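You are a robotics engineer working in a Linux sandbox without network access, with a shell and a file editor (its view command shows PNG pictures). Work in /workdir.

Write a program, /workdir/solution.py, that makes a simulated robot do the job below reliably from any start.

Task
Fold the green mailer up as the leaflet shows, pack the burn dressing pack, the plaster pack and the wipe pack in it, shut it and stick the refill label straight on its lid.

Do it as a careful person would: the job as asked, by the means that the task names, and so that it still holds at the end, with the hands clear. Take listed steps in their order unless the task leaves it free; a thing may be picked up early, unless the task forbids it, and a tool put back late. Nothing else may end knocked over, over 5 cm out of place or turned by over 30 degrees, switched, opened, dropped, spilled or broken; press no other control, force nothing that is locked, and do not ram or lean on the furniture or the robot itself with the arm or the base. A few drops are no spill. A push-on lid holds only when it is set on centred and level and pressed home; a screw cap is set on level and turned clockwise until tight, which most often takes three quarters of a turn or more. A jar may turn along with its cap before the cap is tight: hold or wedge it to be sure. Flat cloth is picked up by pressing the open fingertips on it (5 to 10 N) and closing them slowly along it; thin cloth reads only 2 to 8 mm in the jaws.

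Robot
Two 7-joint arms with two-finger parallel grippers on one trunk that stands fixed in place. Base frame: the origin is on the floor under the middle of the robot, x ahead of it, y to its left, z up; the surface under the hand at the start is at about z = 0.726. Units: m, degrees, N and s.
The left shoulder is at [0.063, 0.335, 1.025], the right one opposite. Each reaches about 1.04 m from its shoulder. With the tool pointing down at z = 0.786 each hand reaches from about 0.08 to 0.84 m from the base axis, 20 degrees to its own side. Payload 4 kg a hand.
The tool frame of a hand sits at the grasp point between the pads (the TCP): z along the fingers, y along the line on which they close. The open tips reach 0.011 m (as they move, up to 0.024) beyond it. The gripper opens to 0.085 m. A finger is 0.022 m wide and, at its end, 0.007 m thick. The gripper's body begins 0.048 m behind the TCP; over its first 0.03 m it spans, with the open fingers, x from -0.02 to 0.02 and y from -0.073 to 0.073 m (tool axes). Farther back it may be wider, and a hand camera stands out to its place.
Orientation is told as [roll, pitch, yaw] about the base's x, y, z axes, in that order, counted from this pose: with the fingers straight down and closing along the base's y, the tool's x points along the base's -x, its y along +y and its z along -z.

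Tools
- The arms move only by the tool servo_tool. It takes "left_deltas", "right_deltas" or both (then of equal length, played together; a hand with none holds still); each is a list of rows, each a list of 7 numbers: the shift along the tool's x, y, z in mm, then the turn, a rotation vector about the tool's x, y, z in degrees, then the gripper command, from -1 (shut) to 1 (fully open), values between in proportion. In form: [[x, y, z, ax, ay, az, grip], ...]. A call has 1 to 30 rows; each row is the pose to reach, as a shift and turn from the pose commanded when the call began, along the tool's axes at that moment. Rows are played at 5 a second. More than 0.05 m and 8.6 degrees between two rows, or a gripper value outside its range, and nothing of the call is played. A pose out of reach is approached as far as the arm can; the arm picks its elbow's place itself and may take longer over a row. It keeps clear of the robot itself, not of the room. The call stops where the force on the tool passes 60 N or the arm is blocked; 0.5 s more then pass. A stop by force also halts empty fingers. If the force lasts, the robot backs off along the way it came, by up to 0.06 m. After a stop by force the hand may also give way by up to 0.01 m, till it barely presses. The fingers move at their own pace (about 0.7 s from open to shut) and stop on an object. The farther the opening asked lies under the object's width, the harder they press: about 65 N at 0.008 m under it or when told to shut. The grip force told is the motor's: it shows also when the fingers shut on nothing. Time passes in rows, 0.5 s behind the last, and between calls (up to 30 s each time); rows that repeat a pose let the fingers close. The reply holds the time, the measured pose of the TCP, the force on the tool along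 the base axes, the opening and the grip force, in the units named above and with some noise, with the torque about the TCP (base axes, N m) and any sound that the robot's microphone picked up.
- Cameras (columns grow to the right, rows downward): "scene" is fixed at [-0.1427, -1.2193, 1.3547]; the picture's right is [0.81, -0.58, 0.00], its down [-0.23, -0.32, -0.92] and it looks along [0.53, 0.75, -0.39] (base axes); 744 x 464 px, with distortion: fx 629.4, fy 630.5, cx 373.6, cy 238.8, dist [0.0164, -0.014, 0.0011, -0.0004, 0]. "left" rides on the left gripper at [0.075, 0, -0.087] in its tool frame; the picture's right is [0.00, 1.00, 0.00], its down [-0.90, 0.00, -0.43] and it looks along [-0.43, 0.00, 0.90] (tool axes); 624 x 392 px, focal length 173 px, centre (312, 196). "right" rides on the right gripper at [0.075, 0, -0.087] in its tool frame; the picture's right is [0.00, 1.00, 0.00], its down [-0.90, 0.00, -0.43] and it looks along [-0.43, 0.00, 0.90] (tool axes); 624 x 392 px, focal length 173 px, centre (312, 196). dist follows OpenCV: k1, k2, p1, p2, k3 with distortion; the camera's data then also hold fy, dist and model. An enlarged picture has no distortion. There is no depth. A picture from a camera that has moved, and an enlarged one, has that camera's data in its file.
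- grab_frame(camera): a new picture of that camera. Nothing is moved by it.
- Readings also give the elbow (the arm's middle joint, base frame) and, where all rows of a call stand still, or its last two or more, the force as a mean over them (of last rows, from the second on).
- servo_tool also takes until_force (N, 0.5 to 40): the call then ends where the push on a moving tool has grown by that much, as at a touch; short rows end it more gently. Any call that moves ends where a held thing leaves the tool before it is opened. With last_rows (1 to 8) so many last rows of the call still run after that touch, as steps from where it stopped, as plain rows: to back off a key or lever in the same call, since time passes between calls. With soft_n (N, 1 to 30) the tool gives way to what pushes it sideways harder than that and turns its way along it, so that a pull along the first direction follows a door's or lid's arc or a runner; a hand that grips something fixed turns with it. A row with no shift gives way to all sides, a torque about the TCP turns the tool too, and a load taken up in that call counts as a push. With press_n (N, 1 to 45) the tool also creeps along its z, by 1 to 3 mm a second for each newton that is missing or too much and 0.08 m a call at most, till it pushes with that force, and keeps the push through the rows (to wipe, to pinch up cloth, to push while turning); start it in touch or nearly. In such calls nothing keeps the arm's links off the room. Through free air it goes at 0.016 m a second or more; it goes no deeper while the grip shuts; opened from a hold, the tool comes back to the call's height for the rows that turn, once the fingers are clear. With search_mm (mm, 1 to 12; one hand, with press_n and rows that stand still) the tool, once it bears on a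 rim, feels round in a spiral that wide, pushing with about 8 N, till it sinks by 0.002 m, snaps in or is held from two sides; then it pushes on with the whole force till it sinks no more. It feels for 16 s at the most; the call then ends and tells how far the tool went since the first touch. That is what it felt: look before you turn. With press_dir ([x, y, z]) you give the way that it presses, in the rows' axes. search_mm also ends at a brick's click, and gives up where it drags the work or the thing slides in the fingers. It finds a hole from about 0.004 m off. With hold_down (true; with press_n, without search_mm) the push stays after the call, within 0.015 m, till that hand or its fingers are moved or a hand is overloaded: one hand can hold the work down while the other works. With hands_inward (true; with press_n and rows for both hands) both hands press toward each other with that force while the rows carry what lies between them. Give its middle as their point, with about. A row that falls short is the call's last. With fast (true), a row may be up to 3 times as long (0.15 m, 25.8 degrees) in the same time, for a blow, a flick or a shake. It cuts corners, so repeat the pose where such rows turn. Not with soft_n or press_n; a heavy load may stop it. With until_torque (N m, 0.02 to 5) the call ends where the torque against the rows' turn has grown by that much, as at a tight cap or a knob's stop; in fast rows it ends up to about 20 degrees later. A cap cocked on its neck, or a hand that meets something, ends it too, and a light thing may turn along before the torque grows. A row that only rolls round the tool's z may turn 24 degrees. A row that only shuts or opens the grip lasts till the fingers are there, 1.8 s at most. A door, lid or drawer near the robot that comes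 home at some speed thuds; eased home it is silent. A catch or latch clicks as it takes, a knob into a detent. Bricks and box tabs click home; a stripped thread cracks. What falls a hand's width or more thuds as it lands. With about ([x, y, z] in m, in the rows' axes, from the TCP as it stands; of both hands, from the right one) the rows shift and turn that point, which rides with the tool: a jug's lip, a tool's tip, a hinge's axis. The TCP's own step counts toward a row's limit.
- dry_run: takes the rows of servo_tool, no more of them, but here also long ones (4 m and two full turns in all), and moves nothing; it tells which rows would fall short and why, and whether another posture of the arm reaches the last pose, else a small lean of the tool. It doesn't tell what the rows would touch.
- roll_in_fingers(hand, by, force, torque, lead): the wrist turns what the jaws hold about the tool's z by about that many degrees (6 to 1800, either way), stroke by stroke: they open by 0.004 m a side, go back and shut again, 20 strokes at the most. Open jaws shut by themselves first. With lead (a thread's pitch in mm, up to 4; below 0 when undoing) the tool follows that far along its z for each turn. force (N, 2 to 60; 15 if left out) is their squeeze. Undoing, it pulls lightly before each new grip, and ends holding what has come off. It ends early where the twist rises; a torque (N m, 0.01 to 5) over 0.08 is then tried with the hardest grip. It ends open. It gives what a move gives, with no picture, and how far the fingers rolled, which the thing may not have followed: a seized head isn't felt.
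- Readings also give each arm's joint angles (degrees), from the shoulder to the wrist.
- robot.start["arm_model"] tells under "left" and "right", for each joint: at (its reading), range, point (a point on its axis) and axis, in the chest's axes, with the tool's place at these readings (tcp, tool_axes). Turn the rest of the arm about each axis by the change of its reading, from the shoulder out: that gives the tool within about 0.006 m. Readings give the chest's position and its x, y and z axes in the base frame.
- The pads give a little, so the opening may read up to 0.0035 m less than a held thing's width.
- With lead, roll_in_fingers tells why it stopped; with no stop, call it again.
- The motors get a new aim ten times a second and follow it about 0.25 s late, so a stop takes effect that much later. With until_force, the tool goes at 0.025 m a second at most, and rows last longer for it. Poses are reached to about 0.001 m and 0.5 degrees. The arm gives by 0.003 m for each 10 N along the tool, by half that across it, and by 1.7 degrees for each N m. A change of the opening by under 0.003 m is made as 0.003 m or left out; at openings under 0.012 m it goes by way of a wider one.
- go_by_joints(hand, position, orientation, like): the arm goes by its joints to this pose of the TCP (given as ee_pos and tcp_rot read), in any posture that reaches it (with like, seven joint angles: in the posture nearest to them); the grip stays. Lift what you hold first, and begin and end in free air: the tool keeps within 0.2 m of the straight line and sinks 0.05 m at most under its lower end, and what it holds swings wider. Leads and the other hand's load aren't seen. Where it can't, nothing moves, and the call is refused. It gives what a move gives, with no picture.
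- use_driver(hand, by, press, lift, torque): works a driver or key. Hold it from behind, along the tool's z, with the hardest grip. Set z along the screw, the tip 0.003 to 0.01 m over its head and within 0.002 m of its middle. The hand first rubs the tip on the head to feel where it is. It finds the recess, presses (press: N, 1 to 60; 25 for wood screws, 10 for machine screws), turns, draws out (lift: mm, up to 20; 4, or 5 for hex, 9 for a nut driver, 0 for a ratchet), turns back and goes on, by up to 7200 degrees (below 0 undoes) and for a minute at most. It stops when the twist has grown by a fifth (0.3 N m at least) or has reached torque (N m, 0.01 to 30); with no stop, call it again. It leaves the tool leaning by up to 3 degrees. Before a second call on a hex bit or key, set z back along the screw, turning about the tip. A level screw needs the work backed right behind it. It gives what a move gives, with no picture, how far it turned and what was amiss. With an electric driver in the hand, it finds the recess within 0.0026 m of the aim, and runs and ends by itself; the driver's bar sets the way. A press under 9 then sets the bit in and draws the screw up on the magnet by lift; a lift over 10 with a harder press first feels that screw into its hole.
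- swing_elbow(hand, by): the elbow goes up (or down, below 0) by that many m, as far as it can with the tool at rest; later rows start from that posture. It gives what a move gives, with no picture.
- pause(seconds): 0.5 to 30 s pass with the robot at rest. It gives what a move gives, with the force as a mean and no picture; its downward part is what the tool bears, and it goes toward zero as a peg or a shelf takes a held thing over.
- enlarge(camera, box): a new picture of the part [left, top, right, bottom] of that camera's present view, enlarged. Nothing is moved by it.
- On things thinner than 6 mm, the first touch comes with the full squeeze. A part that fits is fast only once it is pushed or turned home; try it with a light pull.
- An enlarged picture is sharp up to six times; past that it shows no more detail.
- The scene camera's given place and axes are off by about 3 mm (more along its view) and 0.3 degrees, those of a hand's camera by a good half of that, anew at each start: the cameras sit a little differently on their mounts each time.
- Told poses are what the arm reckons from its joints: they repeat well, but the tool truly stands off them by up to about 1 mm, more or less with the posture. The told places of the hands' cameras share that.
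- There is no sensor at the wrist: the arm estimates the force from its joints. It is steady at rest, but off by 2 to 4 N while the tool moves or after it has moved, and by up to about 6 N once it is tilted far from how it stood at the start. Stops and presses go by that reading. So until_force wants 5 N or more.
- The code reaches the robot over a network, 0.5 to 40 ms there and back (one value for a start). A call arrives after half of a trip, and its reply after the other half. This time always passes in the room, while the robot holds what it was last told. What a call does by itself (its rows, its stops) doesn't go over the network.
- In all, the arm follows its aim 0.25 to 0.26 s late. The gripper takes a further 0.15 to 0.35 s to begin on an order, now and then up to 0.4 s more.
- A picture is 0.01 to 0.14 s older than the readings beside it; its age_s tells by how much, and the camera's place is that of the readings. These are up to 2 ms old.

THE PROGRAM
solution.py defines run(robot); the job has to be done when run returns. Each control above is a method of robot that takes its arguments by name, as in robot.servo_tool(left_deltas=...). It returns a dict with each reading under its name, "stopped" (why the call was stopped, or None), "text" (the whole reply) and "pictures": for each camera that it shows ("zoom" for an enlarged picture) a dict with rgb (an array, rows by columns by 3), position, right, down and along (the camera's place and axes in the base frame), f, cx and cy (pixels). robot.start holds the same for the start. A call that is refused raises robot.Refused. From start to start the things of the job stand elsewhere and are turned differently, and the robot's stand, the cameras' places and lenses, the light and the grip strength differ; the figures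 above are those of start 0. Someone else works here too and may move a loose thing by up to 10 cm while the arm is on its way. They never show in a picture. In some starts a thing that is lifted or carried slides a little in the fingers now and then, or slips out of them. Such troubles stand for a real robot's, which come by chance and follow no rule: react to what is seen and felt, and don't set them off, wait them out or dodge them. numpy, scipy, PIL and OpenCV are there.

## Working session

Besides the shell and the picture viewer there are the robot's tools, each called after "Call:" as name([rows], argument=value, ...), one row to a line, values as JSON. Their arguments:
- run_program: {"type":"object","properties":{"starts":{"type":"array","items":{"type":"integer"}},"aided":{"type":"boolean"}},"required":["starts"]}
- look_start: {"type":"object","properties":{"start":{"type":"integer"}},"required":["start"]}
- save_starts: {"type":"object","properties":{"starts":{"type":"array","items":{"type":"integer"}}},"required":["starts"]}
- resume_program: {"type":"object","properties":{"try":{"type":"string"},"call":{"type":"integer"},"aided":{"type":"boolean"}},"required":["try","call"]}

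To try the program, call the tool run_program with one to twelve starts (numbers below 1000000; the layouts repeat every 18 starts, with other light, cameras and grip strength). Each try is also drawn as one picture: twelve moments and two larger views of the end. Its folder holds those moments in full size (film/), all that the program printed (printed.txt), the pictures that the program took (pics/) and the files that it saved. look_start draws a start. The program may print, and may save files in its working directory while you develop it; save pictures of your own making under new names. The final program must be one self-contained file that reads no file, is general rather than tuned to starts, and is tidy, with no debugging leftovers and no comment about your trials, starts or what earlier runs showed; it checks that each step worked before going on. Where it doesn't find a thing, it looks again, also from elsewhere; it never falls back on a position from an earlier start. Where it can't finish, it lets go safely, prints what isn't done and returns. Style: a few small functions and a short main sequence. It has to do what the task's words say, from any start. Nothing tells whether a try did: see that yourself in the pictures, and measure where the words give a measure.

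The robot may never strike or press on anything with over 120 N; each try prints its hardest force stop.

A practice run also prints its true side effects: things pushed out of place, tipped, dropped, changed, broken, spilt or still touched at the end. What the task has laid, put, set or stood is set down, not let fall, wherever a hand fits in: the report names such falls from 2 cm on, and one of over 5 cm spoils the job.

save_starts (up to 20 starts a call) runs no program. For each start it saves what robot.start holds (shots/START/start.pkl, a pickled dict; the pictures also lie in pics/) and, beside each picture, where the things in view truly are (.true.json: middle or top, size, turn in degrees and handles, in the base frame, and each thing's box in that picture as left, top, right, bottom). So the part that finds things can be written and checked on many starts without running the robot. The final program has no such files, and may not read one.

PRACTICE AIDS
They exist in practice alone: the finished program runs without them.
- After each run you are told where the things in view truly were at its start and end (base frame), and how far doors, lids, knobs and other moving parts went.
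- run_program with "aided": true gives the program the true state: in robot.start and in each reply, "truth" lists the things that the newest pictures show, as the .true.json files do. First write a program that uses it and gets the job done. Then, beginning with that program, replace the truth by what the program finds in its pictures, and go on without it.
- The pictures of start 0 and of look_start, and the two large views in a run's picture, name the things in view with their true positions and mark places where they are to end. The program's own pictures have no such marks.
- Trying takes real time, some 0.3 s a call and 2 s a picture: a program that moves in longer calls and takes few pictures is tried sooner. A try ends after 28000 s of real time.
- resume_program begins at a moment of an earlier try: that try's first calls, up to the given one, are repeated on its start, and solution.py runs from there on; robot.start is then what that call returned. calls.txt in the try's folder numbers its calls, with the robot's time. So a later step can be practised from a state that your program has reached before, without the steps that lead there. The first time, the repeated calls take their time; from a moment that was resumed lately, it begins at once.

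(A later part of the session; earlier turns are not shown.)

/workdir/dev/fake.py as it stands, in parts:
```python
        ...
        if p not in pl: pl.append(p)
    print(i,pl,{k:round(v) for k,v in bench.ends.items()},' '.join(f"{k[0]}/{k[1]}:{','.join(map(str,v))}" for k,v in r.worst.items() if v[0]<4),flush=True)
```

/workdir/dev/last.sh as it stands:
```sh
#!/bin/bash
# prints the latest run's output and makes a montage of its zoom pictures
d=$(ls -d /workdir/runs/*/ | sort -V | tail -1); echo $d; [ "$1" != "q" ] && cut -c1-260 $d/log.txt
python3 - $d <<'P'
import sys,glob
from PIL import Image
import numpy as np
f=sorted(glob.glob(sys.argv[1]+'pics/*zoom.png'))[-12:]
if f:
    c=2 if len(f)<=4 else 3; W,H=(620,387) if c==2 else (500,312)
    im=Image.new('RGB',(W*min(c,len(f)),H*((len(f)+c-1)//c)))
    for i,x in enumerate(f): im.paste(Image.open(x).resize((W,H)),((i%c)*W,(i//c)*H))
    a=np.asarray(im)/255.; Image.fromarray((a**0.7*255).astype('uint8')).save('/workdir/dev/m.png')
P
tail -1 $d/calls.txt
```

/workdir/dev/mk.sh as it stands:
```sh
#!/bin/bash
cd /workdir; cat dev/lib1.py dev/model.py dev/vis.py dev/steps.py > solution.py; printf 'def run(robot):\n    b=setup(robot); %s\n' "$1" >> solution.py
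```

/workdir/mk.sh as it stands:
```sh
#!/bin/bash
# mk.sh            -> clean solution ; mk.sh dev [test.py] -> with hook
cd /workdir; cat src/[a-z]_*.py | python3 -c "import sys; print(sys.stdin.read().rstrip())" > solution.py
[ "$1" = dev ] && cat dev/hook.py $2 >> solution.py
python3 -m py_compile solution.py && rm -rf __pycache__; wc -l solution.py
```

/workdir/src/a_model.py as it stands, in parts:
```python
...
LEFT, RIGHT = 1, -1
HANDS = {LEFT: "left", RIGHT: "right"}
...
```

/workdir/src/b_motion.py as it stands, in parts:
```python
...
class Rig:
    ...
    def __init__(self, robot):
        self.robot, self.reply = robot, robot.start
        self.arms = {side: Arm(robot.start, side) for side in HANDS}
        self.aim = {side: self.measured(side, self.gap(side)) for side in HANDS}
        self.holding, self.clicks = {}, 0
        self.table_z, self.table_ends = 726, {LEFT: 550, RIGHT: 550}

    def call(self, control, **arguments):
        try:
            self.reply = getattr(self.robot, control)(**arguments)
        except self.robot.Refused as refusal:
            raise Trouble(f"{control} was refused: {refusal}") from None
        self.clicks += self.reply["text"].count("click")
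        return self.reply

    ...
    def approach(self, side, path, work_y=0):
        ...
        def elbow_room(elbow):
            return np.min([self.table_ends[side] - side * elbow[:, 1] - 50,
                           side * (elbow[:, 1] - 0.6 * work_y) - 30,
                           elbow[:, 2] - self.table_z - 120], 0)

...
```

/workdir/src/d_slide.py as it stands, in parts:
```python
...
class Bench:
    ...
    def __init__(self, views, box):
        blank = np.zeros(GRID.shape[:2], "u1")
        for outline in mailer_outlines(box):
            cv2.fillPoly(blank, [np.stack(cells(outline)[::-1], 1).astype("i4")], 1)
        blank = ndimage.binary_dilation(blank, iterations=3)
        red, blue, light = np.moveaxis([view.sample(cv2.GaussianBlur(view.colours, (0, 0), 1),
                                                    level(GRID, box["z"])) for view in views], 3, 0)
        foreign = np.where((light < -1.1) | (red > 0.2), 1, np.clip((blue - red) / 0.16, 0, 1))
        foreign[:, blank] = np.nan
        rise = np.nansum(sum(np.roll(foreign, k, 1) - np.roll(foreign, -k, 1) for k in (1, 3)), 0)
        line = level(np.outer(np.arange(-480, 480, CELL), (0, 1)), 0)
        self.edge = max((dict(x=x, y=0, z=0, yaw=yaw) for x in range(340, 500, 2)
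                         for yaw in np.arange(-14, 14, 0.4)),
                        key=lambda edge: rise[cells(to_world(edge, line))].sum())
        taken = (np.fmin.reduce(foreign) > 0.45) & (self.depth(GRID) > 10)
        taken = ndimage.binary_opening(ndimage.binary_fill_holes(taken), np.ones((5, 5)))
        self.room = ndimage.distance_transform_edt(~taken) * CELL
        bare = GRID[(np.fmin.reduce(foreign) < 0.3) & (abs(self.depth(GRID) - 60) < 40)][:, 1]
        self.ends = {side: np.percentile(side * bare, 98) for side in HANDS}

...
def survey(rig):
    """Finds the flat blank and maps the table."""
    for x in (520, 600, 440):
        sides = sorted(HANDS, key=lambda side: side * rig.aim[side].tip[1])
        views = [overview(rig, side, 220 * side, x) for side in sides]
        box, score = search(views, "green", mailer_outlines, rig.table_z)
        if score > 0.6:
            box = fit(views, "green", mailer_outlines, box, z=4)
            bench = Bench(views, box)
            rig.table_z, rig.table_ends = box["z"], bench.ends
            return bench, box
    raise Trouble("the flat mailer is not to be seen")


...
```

```bash
cd /workdir && dev/last.sh | tail -60
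```

```text
/workdir/runs/044_start12/
1 overview/approach:333 t9 L[-92,145,351]F[-1,0,-1]g85.1/0 q[11,12,-6,88,6,66,-19] box[617,78,2,0] 
2 overview/jaws:309 t11 L[-89,145,338]F[-1,0,-1]g0.0/37 box[617,78,2,0] 
Traceback (most recent call last):
  File "solution.py", line 1140, in run
    try: (globals().get("test") or _run)(spy)
         ~~~~~~~~~~~~~~~~~~~~~~~~~~~~~~~^^^^^
  File "solution.py", line 1062, in run
    bench, box = survey(rig)
                 ~~~~~~^^^^^
  File "solution.py", line 610, in survey
    views = [overview(rig, side, 220 * side, x) for side in sides]
             ~~~~~~~~^^^^^^^^^^^^^^^^^^^^^^^^^^
  File "solution.py", line 434, in overview
    rig.approach(side, [Pose((x, y, rig.table_z + 350), lean(0, 0, 15))])
    ~~~~~~~~~~~~^^^^^^^^^^^^^^^^^^^^^^^^^^^^^^^^^^^^^^^^^^^^^^^^^^^^^^^^^
  File "solution.py", line 332, in approach
    postures = self.arms[side].rehearse(rows, self.reading(side, "joint angles"), elbow_room)
                                              ~~~~~~~~~~~~^^^^^^^^^^^^^^^^^^^^^^
  File "solution.py", line 255, in reading
    return np.array(self.reply[f"{HANDS[side]}_{name}"], float)
                    ~~~~~~~~~~^^^^^^^^^^^^^^^^^^^^^^^^^
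KeyError: 'right_joint angles'

3 11.1 s grab_frame
```

```bash
cd /workdir && cat > dev/ed.py <<'E'
def ed(f,*pairs):
    import glob
    f=glob.glob('/workdir/src/'+f+'_*.py')[0] if len(f)==1 else '/workdir/'+f; s=open(f).read()
    for a,b in zip(pairs[::2],pairs[1::2]):
        assert s.count(a)==1,(s.count(a),a); s=s.replace(a,b)
    open(f,'w').write(s)
E
python3 - <<'E'
exec(open('/workdir/dev/ed.py').read())
ed('b','self.reply = getattr(self.robot, control)(**arguments)','self.reply = {**self.reply, **getattr(self.robot, control)(**arguments)}',
 'self.table_z, self.table_ends = 726, {LEFT: 550, RIGHT: 550}','self.table_z, self.width = 726, {LEFT: 500, RIGHT: 750}','self.table_ends[side]','self.width[side]')
ed('d','self.ends = {side: np.percentile(side * bare, 98) for side in HANDS}','self.left_end = np.percentile(bare, 99)','rig.table_z, rig.table_ends = box["z"], bench.ends','rig.table_z, rig.width[LEFT] = box["z"], bench.left_end')
ed('dev/fake.py','{k:round(v) for k,v in bench.ends.items()}','bench.left_end')
E
./mk.sh dev
```

```text
1141 solution.py
```

Call:
run_program(starts=[12], aided=true)

```text
start 12: the program ran to its end; ended at 128 s after 48 calls; force stops 0; side effects: refill front is still touched; picture: runs/045_start12/film.png
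truly, at the start (base frame, m): green mailer middle [0.617, 0.078, 0.726], turned -88.0 degrees; burn dressing pack middle [0.692, -0.373, 0.737], turned 144.0 degrees; green mailer inside top [0.621, 0.078, 0.728], turned -88.0 degrees; plaster pack middle [0.741, -0.306, 0.737], turned 142.0 degrees; wipe pack middle [0.642, -0.442, 0.737], turned 146.0 degrees; refill label middle [0.638, 0.397, 0.8], turned -102.0 degrees; green mailer right inner wall middle [0.624, -0.13, 0.726], turned to 0.0 degrees (shut 90.0, open 0.0); green mailer right front ear middle [0.527, -0.047, 0.726], turned to -0.0 degrees (shut 90.0, open 0.0); green mailer right wall top middle [0.623, -0.092, 0.726], turned to 0.0 degrees (shut 90.0, open 0.0); green mailer left front ear middle [0.519, 0.198, 0.726], turned to -0.0 degrees (shut 90.0, open 0.0); green mailer front wall middle [0.522, 0.075, 0.726], turned to 0.0 degrees (shut 90.0, open 0.0); green mailer right outer wall middle [0.621, -0.055, 0.726], turned to 0.0 degrees (shut 90.0, open 0.0); refill tray middle [0.692, -0.373, 0.732], turned 144.0 degrees; green mailer left outer wall middle [0.613, 0.211, 0.726], turned to 0.0 degrees (shut 90.0, open 0.0); green mailer left wall top middle [0.612, 0.249, 0.726], turned to 0.0 degrees (shut 90.0, open 0.0); green mailer left inner wall middle [0.611, 0.286, 0.726], turned to 0.0 degrees (shut 90.0, open 0.0)
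truly, at the end (base frame, m): green mailer middle [0.549, -0.001, 0.726], turned -86.0 degrees; burn dressing pack middle [0.692, -0.373, 0.737], turned 144.0 degrees; green mailer inside top [0.553, 0.0, 0.728], turned -86.0 degrees; plaster pack middle [0.741, -0.306, 0.737], turned 142.0 degrees; wipe pack middle [0.642, -0.442, 0.737], turned 146.0 degrees; refill label middle [0.638, 0.397, 0.8], turned -102.0 degrees; green mailer front wall middle [0.488, -0.005, 0.761], turned to 89.6 degrees (shut 90.0, open 0.0); green mailer left front ear middle [0.479, 0.118, 0.76], turned to -1.1 degrees (shut 90.0, open 0.0); green mailer left outer wall middle [0.54, 0.132, 0.726], turned to 0.0 degrees (shut 90.0, open 0.0); green mailer left wall top middle [0.538, 0.17, 0.726], turned to 0.2 degrees (shut 90.0, open 0.0); green mailer left inner wall middle [0.535, 0.207, 0.727], turned to 0.0 degrees (shut 90.0, open 0.0); green mailer back wall middle [0.645, 0.006, 0.726], turned to 0.0 degrees (shut 90.0, open 0.0); green mailer right front ear middle [0.495, -0.127, 0.76], turned to -1.1 degrees (shut 90.0, open 0.0); green mailer left back ear middle [0.636, 0.128, 0.727], turned to 0.7 degrees (shut 90.0, open 0.0); green mailer right back ear middle [0.652, -0.117, 0.726], turned to 0.0 degrees (shut 90.0, open 0.0); green mailer right inner wall middle [0.563, -0.208, 0.726], turned to 0.0 degrees (shut 90.0, open 0.0)
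truly, parts that move: green mailer right inner wall turns from 90 (shut) to 0 (open) degrees: 0 at the start, 0 to 0 on the way, 0 at the end; green mailer right front ear turns from 90 (shut) to 0 (open) degrees: -0 at the start, -3.6 to 0.1 on the way, -1.1 at the end; green mailer right wall top turns from 90 (shut) to 0 (open) degrees: 0 at the start, 0 to 0 on the way, 0 at the end; green mailer left front ear turns from 90 (shut) to 0 (open) degrees: -0 at the start, -3.6 to -0 on the way, -1.1 at the end; green mailer front wall turns from 90 (shut) to 0 (open) degrees: 0 at the start, 0 to 136.4 on the way, 89.6 at the end; green mailer right outer wall turns from 90 (shut) to 0 (open) degrees: 0 at the start, 0 to 0.6 on the way, 0 at the end; green mailer left outer wall turns from 90 (shut) to 0 (open) degrees: 0 at the start, 0 to 0.6 on the way, 0 at the end; green mailer left wall top turns from 90 (shut) to 0 (open) degrees: 0 at the start, 0 to 0.2 on the way, 0.2 at the end
EXC <run_path>.Trouble: a pose is out of reach
```

```bash
cd /workdir && dev/last.sh | tail -70 | cut -c1-200
```

```text
/workdir/runs/045_start12/
1 overview/approach:333 t9 L[-92,145,351]F[-1,0,-1]g85.1/0 q[11,12,-7,88,6,66,-19] box[617,78,2,0] 
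2 overview/jaws:309 t11 L[-89,145,338]F[-1,0,-1]g0.0/37 box[617,78,2,0] 
4 overview/approach:333 t20 R[-107,-294,351]F[2,-1,3]g85.1/0 q[-7,14,-29,87,13,67,-24] box[617,78,2,0] 
5 overview/jaws:309 t23 R[-104,-295,339]F[2,0,3]g0.0/57 box[617,78,2,0] 
== slide the blank to the table's edge after call 6
7 slide_blank/approach:333 t30 L[83,176,194]F[0,0,0]g0.0/36 q[-2,52,-23,46,18,84,84] box[617,78,2,0] 
8 slide_blank/approach:333 t35 R[-80,-174,195]F[2,0,0]g0.0/57 q[1,44,-49,75,33,75,68] box[617,78,2,0] 
9 f/slide_blank:650 t36 L[83,177,115]F[-1,0,0]g0.0/37 R[-80,-173,115]F[2,0,1]g0.0/57 box[617,78,2,0] 
  LOOK err [2.0, 0.1, -4.5, -0.3]  0s
14 f/slide_blank:654 t38 L[82,175,7]F[0,0,0]g0.0/37 R[-81,-174,7]F[1,-1,2]g0.0/57 box[617,78,2,0] 
15 slide_blank/feel:314 t40 L[82,174,-1]F[-1,1,0]g0.0/36 box[617,78,2,0]  >> stopped in row 8 (left hand): the force on the tool changed by as much as was asked; the commanded pose now lies on the row
16 slide_blank/feel:314 t42 R[-81,-175,-1]F[1,-2,2]g0.0/57 box[617,78,2,0]  >> stopped in row 7 (right hand): the force on the tool changed by as much as was asked; the commanded pose now lies on the 
17 f/slide_blank:656 t44 L[72,163,0]F[0,3,0]g0.0/37 R[-71,-165,-1]F[-1,-2,2]g0.0/57 box[617,79,2,0] 
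18 f/slide_blank:657 t49 L[68,160,2]F[2,2,6]g0.0/36 R[-76,-166,0]F[3,0,3]g0.0/57 box[538,4,-1,0] 
19 f/slide_blank:658 t51 L[72,166,200]F[-1,-1,-1]g0.0/37 R[-81,-171,199]F[2,-2,1]g0.0/56 box[538,4,-1,0] 
  LOOK err [-0.4, 1.0, -0.3, -0.5]  1s
== fold the front wall after call 27
28 prepare/approach:333 t63 R[-22,-229,309]F[2,0,0]g0.0/57 q[-31,48,-100,87,-123,-94,116] box[538,4,-1,0] 
29 prepare/approach:333 t66 L[-18,231,310]F[0,0,0]g0.0/37 q[-18,13,-18,96,-19,59,103] box[538,4,-1,0] 
30 f/fold_front:711 t70 R[-156,-28,-26]F[3,-1,2]g0.0/57 box[538,4,-1,0] 
31 f/fold_front:712 t73 L[50,51,9]F[-2,2,0]g0.0/37 box[538,4,-1,0] 
32 f/fold_front:713 t75 L[51,51,7]F[-14,9,36]g0.0/61 box[538,4,-1,0] 
33 f/fold_front:715 t81 R[-39,-19,48]F[-1,-1,3]g0.0/57 box[547,-1,4,0] F=125 lbe=1 lfe=-1 low=1 row=1
34 f/fold_front:715 t82 R[-30,-20,40]F[-1,3,7]g0.0/61 box[547,-1,4,0] F=136 lfe=-2 low=0 rfe=-2 row=0
35 f/fold_front:716 t93 box[548,-1,4,0] lfe=-4 rfe=-4
36 f/fold_front:717 t95 R[-128,-13,54]F[1,0,0]g0.0/56 box[548,-1,4,0] F=81 lfe=-1 rfe=-1
37 f/fold_front:718 t98 L[-7,236,288]F[-1,0,0]g0.0/37 R[-51,-220,310]F[1,0,0]g0.0/56 box[547,-1,4,0] 
  LOOK err [1.1, -1.5, -0.3, -0.2] front=82/81 0s
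== fold the back wall after call 41
42 prepare/approach:333 t100 L[-18,228,310]F[-1,1,-2]g0.0/37 q[0,9,1,100,-23,57,100] box[547,-1,4,0] 
43 fold_back/hold_front:681 t104 L[-60,84,111]F[-1,2,-1]g60.0/0 box[547,-1,4,0] 
44 hold_front/pinch:342 t104 L[-69,65,76]F[-2,1,0]g60.0/0 box[547,-1,4,0] 
45 hold_front/pinch:343 t107 L[-69,44,41]F[-1,2,0]g60.0/0 box[547,-1,4,0] 
46 hold_front/pinch:344 t109 L[-63,44,42]F[-1,0,4]g2.8/65 box[549,-1,4,0] F=90
47 prepare/approach:333 t124 R[-22,-231,309]F[1,-1,2]g0.0/56 q[8,45,48,72,115,-116,-56] box[549,-1,4,0] 
48 f/fold_back:739 t128 R[85,-196,153]F[0,-1,1]g45.5/0 q[-14,92,-39,9,153,-118,-162] box[549,0,4,0]  >> right hand out of reach, approached as far as the arm can: row 12 (row 12: joint 6 at its end (1
Traceback (most recent call last):
  File "solution.py", line 1140, in run
    try: (globals().get("test") or _run)(spy)
         ~~~~~~~~~~~~~~~~~~~~~~~~~~~~~~~^^^^^
  File "solution.py", line 1064, in run
    step(rig, bench, box, *arguments)
    ~~~~^^^^^^^^^^^^^^^^^^^^^^^^^^^^^
  File "solution.py", line 1133, in f
    log("==", name, "after call", spy.n); pickle.dump((name, spy.n, bench.__dict__, dict(box), rig.table_z), open("state.pkl", "ab")); return step(rig, bench, box, *a)
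                                                                                                                                              ~~~~^^^^^^^^^^^^^^^^^^^^^
  File "solution.py", line 739, in fold_back
    rig.move(box, {RIGHT: come})
    ~~~~~~~~^^^^^^^^^^^^^^^^^^^^
  File "solution.py", line 303, in move
    self.follow({side: [pose.placed(frame, side) for pose in path]
    ~~~~~~~~~~~^^^^^^^^^^^^^^^^^^^^^^^^^^^^^^^^^^^^^^^^^^^^^^^^^^^
  File "solution.py", line 298, in follow
    done = self.play({side: rows[side][:30] for side in rows}, **options)
  File "solution.py", line 288, in play
    check(not short or np.linalg.norm(self.aim[side].tip - poses[-1].tip) < 10,
    ~~~~~^^^^^^^^^^^^^^^^^^^^^^^^^^^^^^^^^^^^^^^^^^^^^^^^^^^^^^^^^^^^^^^^^^^^^^
  File "solution.py", line 27, in check
    raise Trouble(complaint)
<run_path>.Trouble: a pose is out of reach

48 127.5 s servo_tool
```

```bash
cd /workdir && wc -l src/*.py && cat mk.sh && cat src/a_model.py src/b_motion.py
```

```text
  178 src/a_model.py
  179 src/b_motion.py
  160 src/c_vision.py
  148 src/d_slide.py
  212 src/e_fold.py
   75 src/f_packs.py
   61 src/g_lid.py
   28 src/h_label.py
   23 src/z_main.py
 1064 total
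#!/bin/bash
# mk.sh            -> clean solution ; mk.sh dev [test.py] -> with hook
cd /workdir; cat src/[a-z]_*.py | python3 -c "import sys; print(sys.stdin.read().rstrip())" > solution.py
[ "$1" = dev ] && cat dev/hook.py $2 >> solution.py
python3 -m py_compile solution.py && rm -rf __pycache__; wc -l solution.py
"""Folds the green mailer, packs the three packs in it, shuts it and labels its lid.

Lengths are in mm and angles in degrees. A thing's frame is a dict with x, y, z and yaw; that
of the mailer also holds the angle of each crease. Its origin is on the table under the middle
of the base panel, with u toward the lid, v to the left and h up. Hand poses are written in such
a frame for the left hand; the right hand takes their mirror image.
"""
import itertools
import re

import cv2
import numpy as np
from scipy import ndimage
from scipy.spatial.transform import Rotation

LEFT, RIGHT = 1, -1
HANDS = {LEFT: "left", RIGHT: "right"}
DOWN = np.diag([-1.0, 1.0, -1.0])


class Trouble(Exception):
    """A step did not go as it should."""


def check(good, complaint):
    if not good:
        raise Trouble(complaint)


# ---------------------------------------------------------------- geometry

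def vec(*values):
    return np.array(values, float)


def rot(axis, angle):
    return Rotation.from_euler(axis, angle, degrees=True).as_matrix()


def heading(angle):
    return vec(np.cos(np.radians(angle)), np.sin(np.radians(angle)))


def azimuth(direction):
    return np.degrees(np.arctan2(direction[1], direction[0]))


def wrap(angle, period=360):
    return (angle + period / 2) % period - period / 2


def level(points, z):
    """Puts points of the plane at a height."""
    points = np.asarray(points, float)
    return np.concatenate([points, np.full(points.shape[:-1] + (1,), z)], -1)


def origin(frame):
    return vec(frame["x"], frame["y"], frame["z"])


def to_world(frame, points):
    return np.asarray(points) @ rot("z", frame["yaw"]).T + origin(frame)


def to_frame(frame, points):
    return (points - origin(frame)) @ rot("z", frame["yaw"])


def lean(camera, out=0, near=0):
    """Tool axes: fingers down, camera at an azimuth, wrist leant outward and toward the robot."""
    return rot("y", -near) @ rot("x", -out) @ rot("z", camera + 180) @ DOWN


def overreach(gap):
    """How far the fingertips stand beyond the TCP at an opening."""
    return np.sqrt(57.5 ** 2 - (gap / 2 - 5.7) ** 2) - 33


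class Pose:
    """The point between the ends of the fingers, the tool's axes and the opening."""

    def __init__(self, tip, axes, gap=0):
        self.tip, self.axes, self.gap = vec(*tip), axes, gap

    def tcp(self):
        return self.tip - self.axes[:, 2] * overreach(self.gap)

    def moved(self, *shift):
        return Pose(self.tip + shift, self.axes, self.gap)

    def backed(self, distance):
        return self.moved(*(-distance * self.axes[:, 2]))

    def opened(self, gap):
        return Pose(self.tip, self.axes, gap)

    def turned(self, turn, pivot=(0, 0, 0)):
        return Pose(turn @ (self.tip - pivot) + pivot, turn @ self.axes, self.gap)

    def mirrored(self, side=RIGHT):
        flip = np.diag([1.0, side, 1.0])
        return Pose(flip @ self.tip, flip @ self.axes @ flip, self.gap)

    def placed(self, frame, side):
        return self.mirrored(side).turned(rot("z", frame["yaw"])).moved(*origin(frame))

    def toward(self, other, part):
        turn = Rotation.from_matrix(self.axes.T @ other.axes).as_rotvec()
        return Pose(self.tip + part * (other.tip - self.tip),
                    self.axes @ Rotation.from_rotvec(part * turn).as_matrix(),
                    self.gap + part * (other.gap - self.gap))


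# ---------------------------------------------------------------- the mailer's panels

def mailer_panels():
    """For each panel: its parent, a point on its crease, the way across that, its outline."""
    def whole(half):
        return half + [(u, -v) for u, v in half[::-1]]

    panels = {
        "base": (None, None, None, whole([(-62, 98.4), (61.5, 98.4)])),
        "front": ("base", (-62, 0), (-1, 0),
                  whole([(-62, 95), (-130, 95), (-130, 11), (-122, 8), (-119, 0.1)])),
        "back": ("base", (61.5, 0), (1, 0), whole([(61.5, 95), (130.3, 95)])),
        "lid": ("back", (130.3, 0), (1, 0), whole([(130.3, 87.3), (250, 87.3)])),
        "tuck": ("lid", (250, 0), (1, 0),
                 whole([(250, 82), (292, 82), (302, 79), (309.5, 71.5), (312.5, 61)]))}
    ear = [(64.5, 95), (63.5, 110), (63.5, 148), (67, 151.5), (111.5, 151.5), (125.5, 127),
           (127.5, 95)]
    wing = [(132.5, 87), (134.5, 101), (142, 114), (159, 131), (182, 146), (221, 146), (241, 87)]
    for side, hand in HANDS.items():
        for name, parent, outline in (
                ("front_ear", "front", [(-u, v) for u, v in ear]),
                ("back_ear", "back", ear),
                ("outer", "base", [(-61.5, 98.4), (-61.5, 167.3), (61.5, 167.3), (61.5, 98.4)]),
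                ("top", hand + "_outer", [(-57, 167.3), (-57, 174.3), (57, 174.3), (57, 167.3)]),
                ("inner", hand + "_top", [(-57, 174.3), (-54.5, 239.5), (54.5, 239.5), (57, 174.3)]),
                ("wing", "lid", wing)):
            panels[f"{hand}_{name}"] = (parent, (0, side * outline[0][1]), (0, side),
                                        [(u, side * v) for u, v in outline])
    return panels


PANELS = mailer_panels()
CARD = 3.0


def panel_frames(creases):
    """The turn and the shift that take each panel's mid-plane from flat to folded."""
    frames = {"base": (np.eye(3), vec(0, 0, CARD / 2))}
    for name, (parent, point, way, _) in PANELS.items():
        if parent:
            fold = cv2.Rodrigues(vec(way[1], -way[0], 0) * np.radians(creases.get(name, 0)))[0]
            turn, shift = frames[parent]
            point = vec(*point, 0)
            frames[name] = (turn @ fold, shift + turn @ (point - fold @ point))
    return frames


def tip_extent(axes, direction):
    """How far the ends of the shut fingers reach from their middle in a direction."""
    return abs(direction @ axes) @ (11, 4, 0)


def pushing(panel, spot, axes, **creases):
    """The pose in which shut fingers touch a spot on a panel's outer face."""
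    turn, shift = panel_frames(creases)[panel]
    return Pose(turn @ vec(*spot, -CARD / 2 - tip_extent(axes, turn[:, 2])) + shift, axes)


def pinching(panel, spot, flat_axes, **creases):
    """The pose of a hand that pinched a spot of the flat blank and went along with the panel."""
    turn, shift = panel_frames(creases)[panel]
    return Pose((*spot, 0), flat_axes).turned(turn).moved(*shift)


# ---------------------------------------------------------------- moving

class Arm:
    """One arm's kinematics, for many postures at a time."""

    def __init__(self, start, side):
        model, chest = start["arm_model"][HANDS[side]], vec(*start["chest position"])
        self.side = side
        self.zero, self.limits = vec(*model["at"]), vec(*model["range"])
        self.points, self.axes = (chest + model["point"]) * 1000, vec(*model["axis"])
        self.tcp, self.tool = (chest + model["tcp"]) * 1000, vec(*model["tool_axes"]).T

    def follow(self, postures, pose, rounds=2):
        """Takes postures to a pose by the least turn of the joints, as the servo does."""
        for _ in range(rounds):
            turn, shift, points, axes = np.tile(np.eye(3), (len(postures), 1, 1)), 0, [], []
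            for point, axis, angle in zip(self.points, self.axes, (postures - self.zero).T):
                points.append(turn @ point + shift)
                axes.append(turn @ axis)
                turn = turn @ Rotation.from_rotvec(np.outer(angle, axis), degrees=True).as_matrix()
                shift = points[-1] - turn @ point
            tcp, points, axes = turn @ self.tcp + shift, np.stack(points, 1), np.stack(axes, 1)
            effect = np.concatenate([np.cross(axes, tcp[:, None] - points) / 1000, axes], 2)
            twist = Rotation.from_matrix(pose.axes @ (turn @ self.tool).swapaxes(1, 2))
            miss = np.hstack([(pose.tcp() - tcp) / 1000, twist.as_rotvec()])
            gram = effect.swapaxes(1, 2) @ effect + 1e-4 * np.eye(6)
            step = np.degrees(effect @ np.linalg.solve(gram, miss[..., None]))[..., 0]
            postures = postures + step / np.maximum(1, abs(step).max(1, keepdims=True) / 25)
        return postures, points[:, 3], np.linalg.norm(miss, axis=1) * 1000

    def rehearse(self, rows, now, elbow_room):
        """Postures to begin these rows in, the one that keeps farthest from all limits first."""
        seeds = itertools.product((-30, 30), (50,), range(-90, 91, 30), (90,), (-120, 0, 120),
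                                  (-60, 60), (0,))
        first = wrap(self.follow(vec(now, *seeds), rows[0], 25)[0])
        postures, margin = first, np.where(first[:, 1] > 5, 22.0, -99.0)
        for row in rows:
            postures, elbow, miss = self.follow(postures, row)
            spare = np.minimum(postures - self.limits[:, 0], self.limits[:, 1] - postures)
            margin = np.min([margin, spare.min(1), abs(postures[:, 5]), elbow_room(elbow) / 4,
                             postures[:, 3] - 12, np.where(miss < 30, 99, -99)], 0)
        return first[np.argsort(0.02 * np.linalg.norm(first - now, axis=1) - margin)]


def fill_in(paths, step, turn=8):
    """Cuts paths of equal length into rows that are short enough, in step with each other."""
    rows = {side: [] for side in paths}
    for legs in zip(*(zip(path, path[1:]) for path in paths.values())):
        count = int(np.ceil(max(
            max(np.linalg.norm(b.tip - a.tip) / step, 1,
                np.degrees(Rotation.from_matrix(a.axes.T @ b.axes).magnitude()) / turn)
            for a, b in legs) - 1e-6))
        for side, (a, b) in zip(paths, legs):
            rows[side] += [a.toward(b, (k + 1) / count) for k in range(count)]
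    return rows


class Rig:
    """The robot, with the poses last asked of its hands and what they hold."""

    def __init__(self, robot):
        self.robot, self.reply = robot, robot.start
        self.arms = {side: Arm(robot.start, side) for side in HANDS}
        self.aim = {side: self.measured(side, self.gap(side)) for side in HANDS}
        self.holding, self.clicks = {}, 0
        self.table_z, self.width = 726, {LEFT: 500, RIGHT: 750}

    def call(self, control, **arguments):
        try:
            self.reply = {**self.reply, **getattr(self.robot, control)(**arguments)}
        except self.robot.Refused as refusal:
            raise Trouble(f"{control} was refused: {refusal}") from None
        self.clicks += self.reply["text"].count("click")
        return self.reply

    def reading(self, side, name):
        return np.array(self.reply[f"{HANDS[side]}_{name}"], float)

    def gap(self, side):
        return float(self.reading(side, "finger_gap")) * 1000

    def measured(self, side, gap):
        axes = rot("xyz", self.reading(side, "tcp_rot")) @ DOWN
        return Pose(self.reading(side, "ee_pos") * 1000, axes, gap).backed(-overreach(gap))

    def wait(self, seconds):
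        self.call("pause", seconds=seconds)

    def play(self, rows, **options):
        """One servo call. Gives the number of rows that are dealt with."""
        def delta(aim, pose):
            turn = Rotation.from_matrix(aim.axes.T @ pose.axes).as_rotvec(degrees=True)
            shift = (pose.tcp() - aim.tcp()) @ aim.axes
            return vec(*shift, *turn, np.clip(pose.gap / 42.5 - 1, -1, 1)).round(4).tolist()

        for side, poses in rows.items():
            options[HANDS[side] + "_deltas"] = [delta(self.aim[side], pose) for pose in poses]
        reply = self.call("servo_tool", **options)
        stopped, short = reply["stopped"], "out of reach" in reply["text"]
        for side, poses in rows.items():
            astray = stopped or short or "press_n" in options
            self.aim[side] = self.measured(side, poses[-1].gap) if astray else poses[-1]
        for side, least in self.holding.items():
            check(self.gap(side) > least and self.reading(side, "grasp_force") > 1,
                  "the hold slipped")
        if stopped and "left the tool" in reply["text"]:
            return max(int(re.search(r"stopped in row (\d+)", reply["text"])[1]) - 2, 0)
        check(not stopped, f"a move stopped: {stopped}")
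        for side, poses in rows.items():
            check(not short or np.linalg.norm(self.aim[side].tip - poses[-1].tip) < 10,
                  "a pose is out of reach")
        return len(poses)

    def follow(self, paths, step=35, turn=8, **options):
        """Moves hands through poses of the base frame; paths maps a side to its poses."""
        count = max(map(len, paths.values()))
        paths = {side: path + path[-1:] * (count - len(path)) for side, path in paths.items()}
        while all(paths.values()):
            rows = fill_in({side: [self.aim[side], *paths[side]] for side in paths}, step, turn)
            done = self.play({side: rows[side][:30] for side in rows}, **options)
            paths = {side: rows[side][done:] for side in rows}

    def move(self, frame, paths, **options):
        """Moves hands through poses of a thing's frame."""
        self.follow({side: [pose.placed(frame, side) for pose in path]
                     for side, path in paths.items()}, **options)

    def jaws(self, side, gap):
        """Sets the opening in one step, with the TCP at rest."""
        aim = self.aim[side]
        self.play({side: [aim.backed(overreach(aim.gap) - overreach(gap)).opened(gap)] * 3})

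    def feel(self, side, depth):
        """Lowers shut fingers till they touch, and gives the height of what they touched."""
        try:
            self.follow({side: [self.aim[side].moved(0, 0, -depth)]}, step=2, until_force=7)
        except Trouble:
            touch = self.aim[side]
            return touch.tip[2] - tip_extent(touch.axes, vec(0, 0, 1))
        raise Trouble("the fingers touched nothing")

    def prepare(self, frame, side, path):
        self.approach(side, [pose.placed(frame, side) for pose in path], frame["y"])

    def approach(self, side, path, work_y=0):
        """Goes to the first pose of a path, in a posture from which the rest can be followed."""
        def elbow_room(elbow):
            return np.min([self.width[side] - side * elbow[:, 1] - 50,
                           side * (elbow[:, 1] - 0.6 * work_y) - 30,
                           elbow[:, 2] - self.table_z - 120], 0)

        first = path[0].opened(self.aim[side].gap)
        rows = fill_in({side: [first, first, *path]}, 25)[side]
        postures = self.arms[side].rehearse(rows, self.reading(side, "joint angles"), elbow_room)
        self.call("go_by_joints", hand=HANDS[side], position=(first.tcp() / 1000).tolist(),
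                  orientation=Rotation.from_matrix(first.axes @ DOWN).as_euler(
                      "xyz", degrees=True).tolist(), like=postures[0].tolist())
        self.aim[side] = self.measured(side, first.gap) if self.reply["stopped"] else first
        check(not self.reply["stopped"], "the arm was stopped on its way")

    def pinch(self, frame, grips, gap, distance, aside=(0, 0, 0)):
        """Comes onto card along the fingers and shuts the jaws; grips maps a side to a pose."""
        wide = {side: pose.opened(gap).moved(*aside) for side, pose in grips.items()}
        self.move(frame, {side: [wide[side].backed(distance)] for side in grips})
        self.move(frame, {side: [wide[side]] for side in grips}, until_force=10)
        self.move(frame, {side: [wide[side].toward(pose, 0.5)] + [pose] * 4
                          for side, pose in grips.items()})
        for side in grips:
            check(1.5 < self.gap(side) < 5, "the jaws missed the card")
        self.holding.update(dict.fromkeys(grips, 1.5))

    def release(self, sides, gap, distance):
        """Opens the jaws and backs off along the fingers."""
        for side in sides:
            self.holding.pop(side, None)
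        self.follow({side: [self.aim[side].opened(gap)] * 4 for side in sides})
        self.follow({side: [self.aim[side].backed(distance)] for side in sides}, step=15)
```

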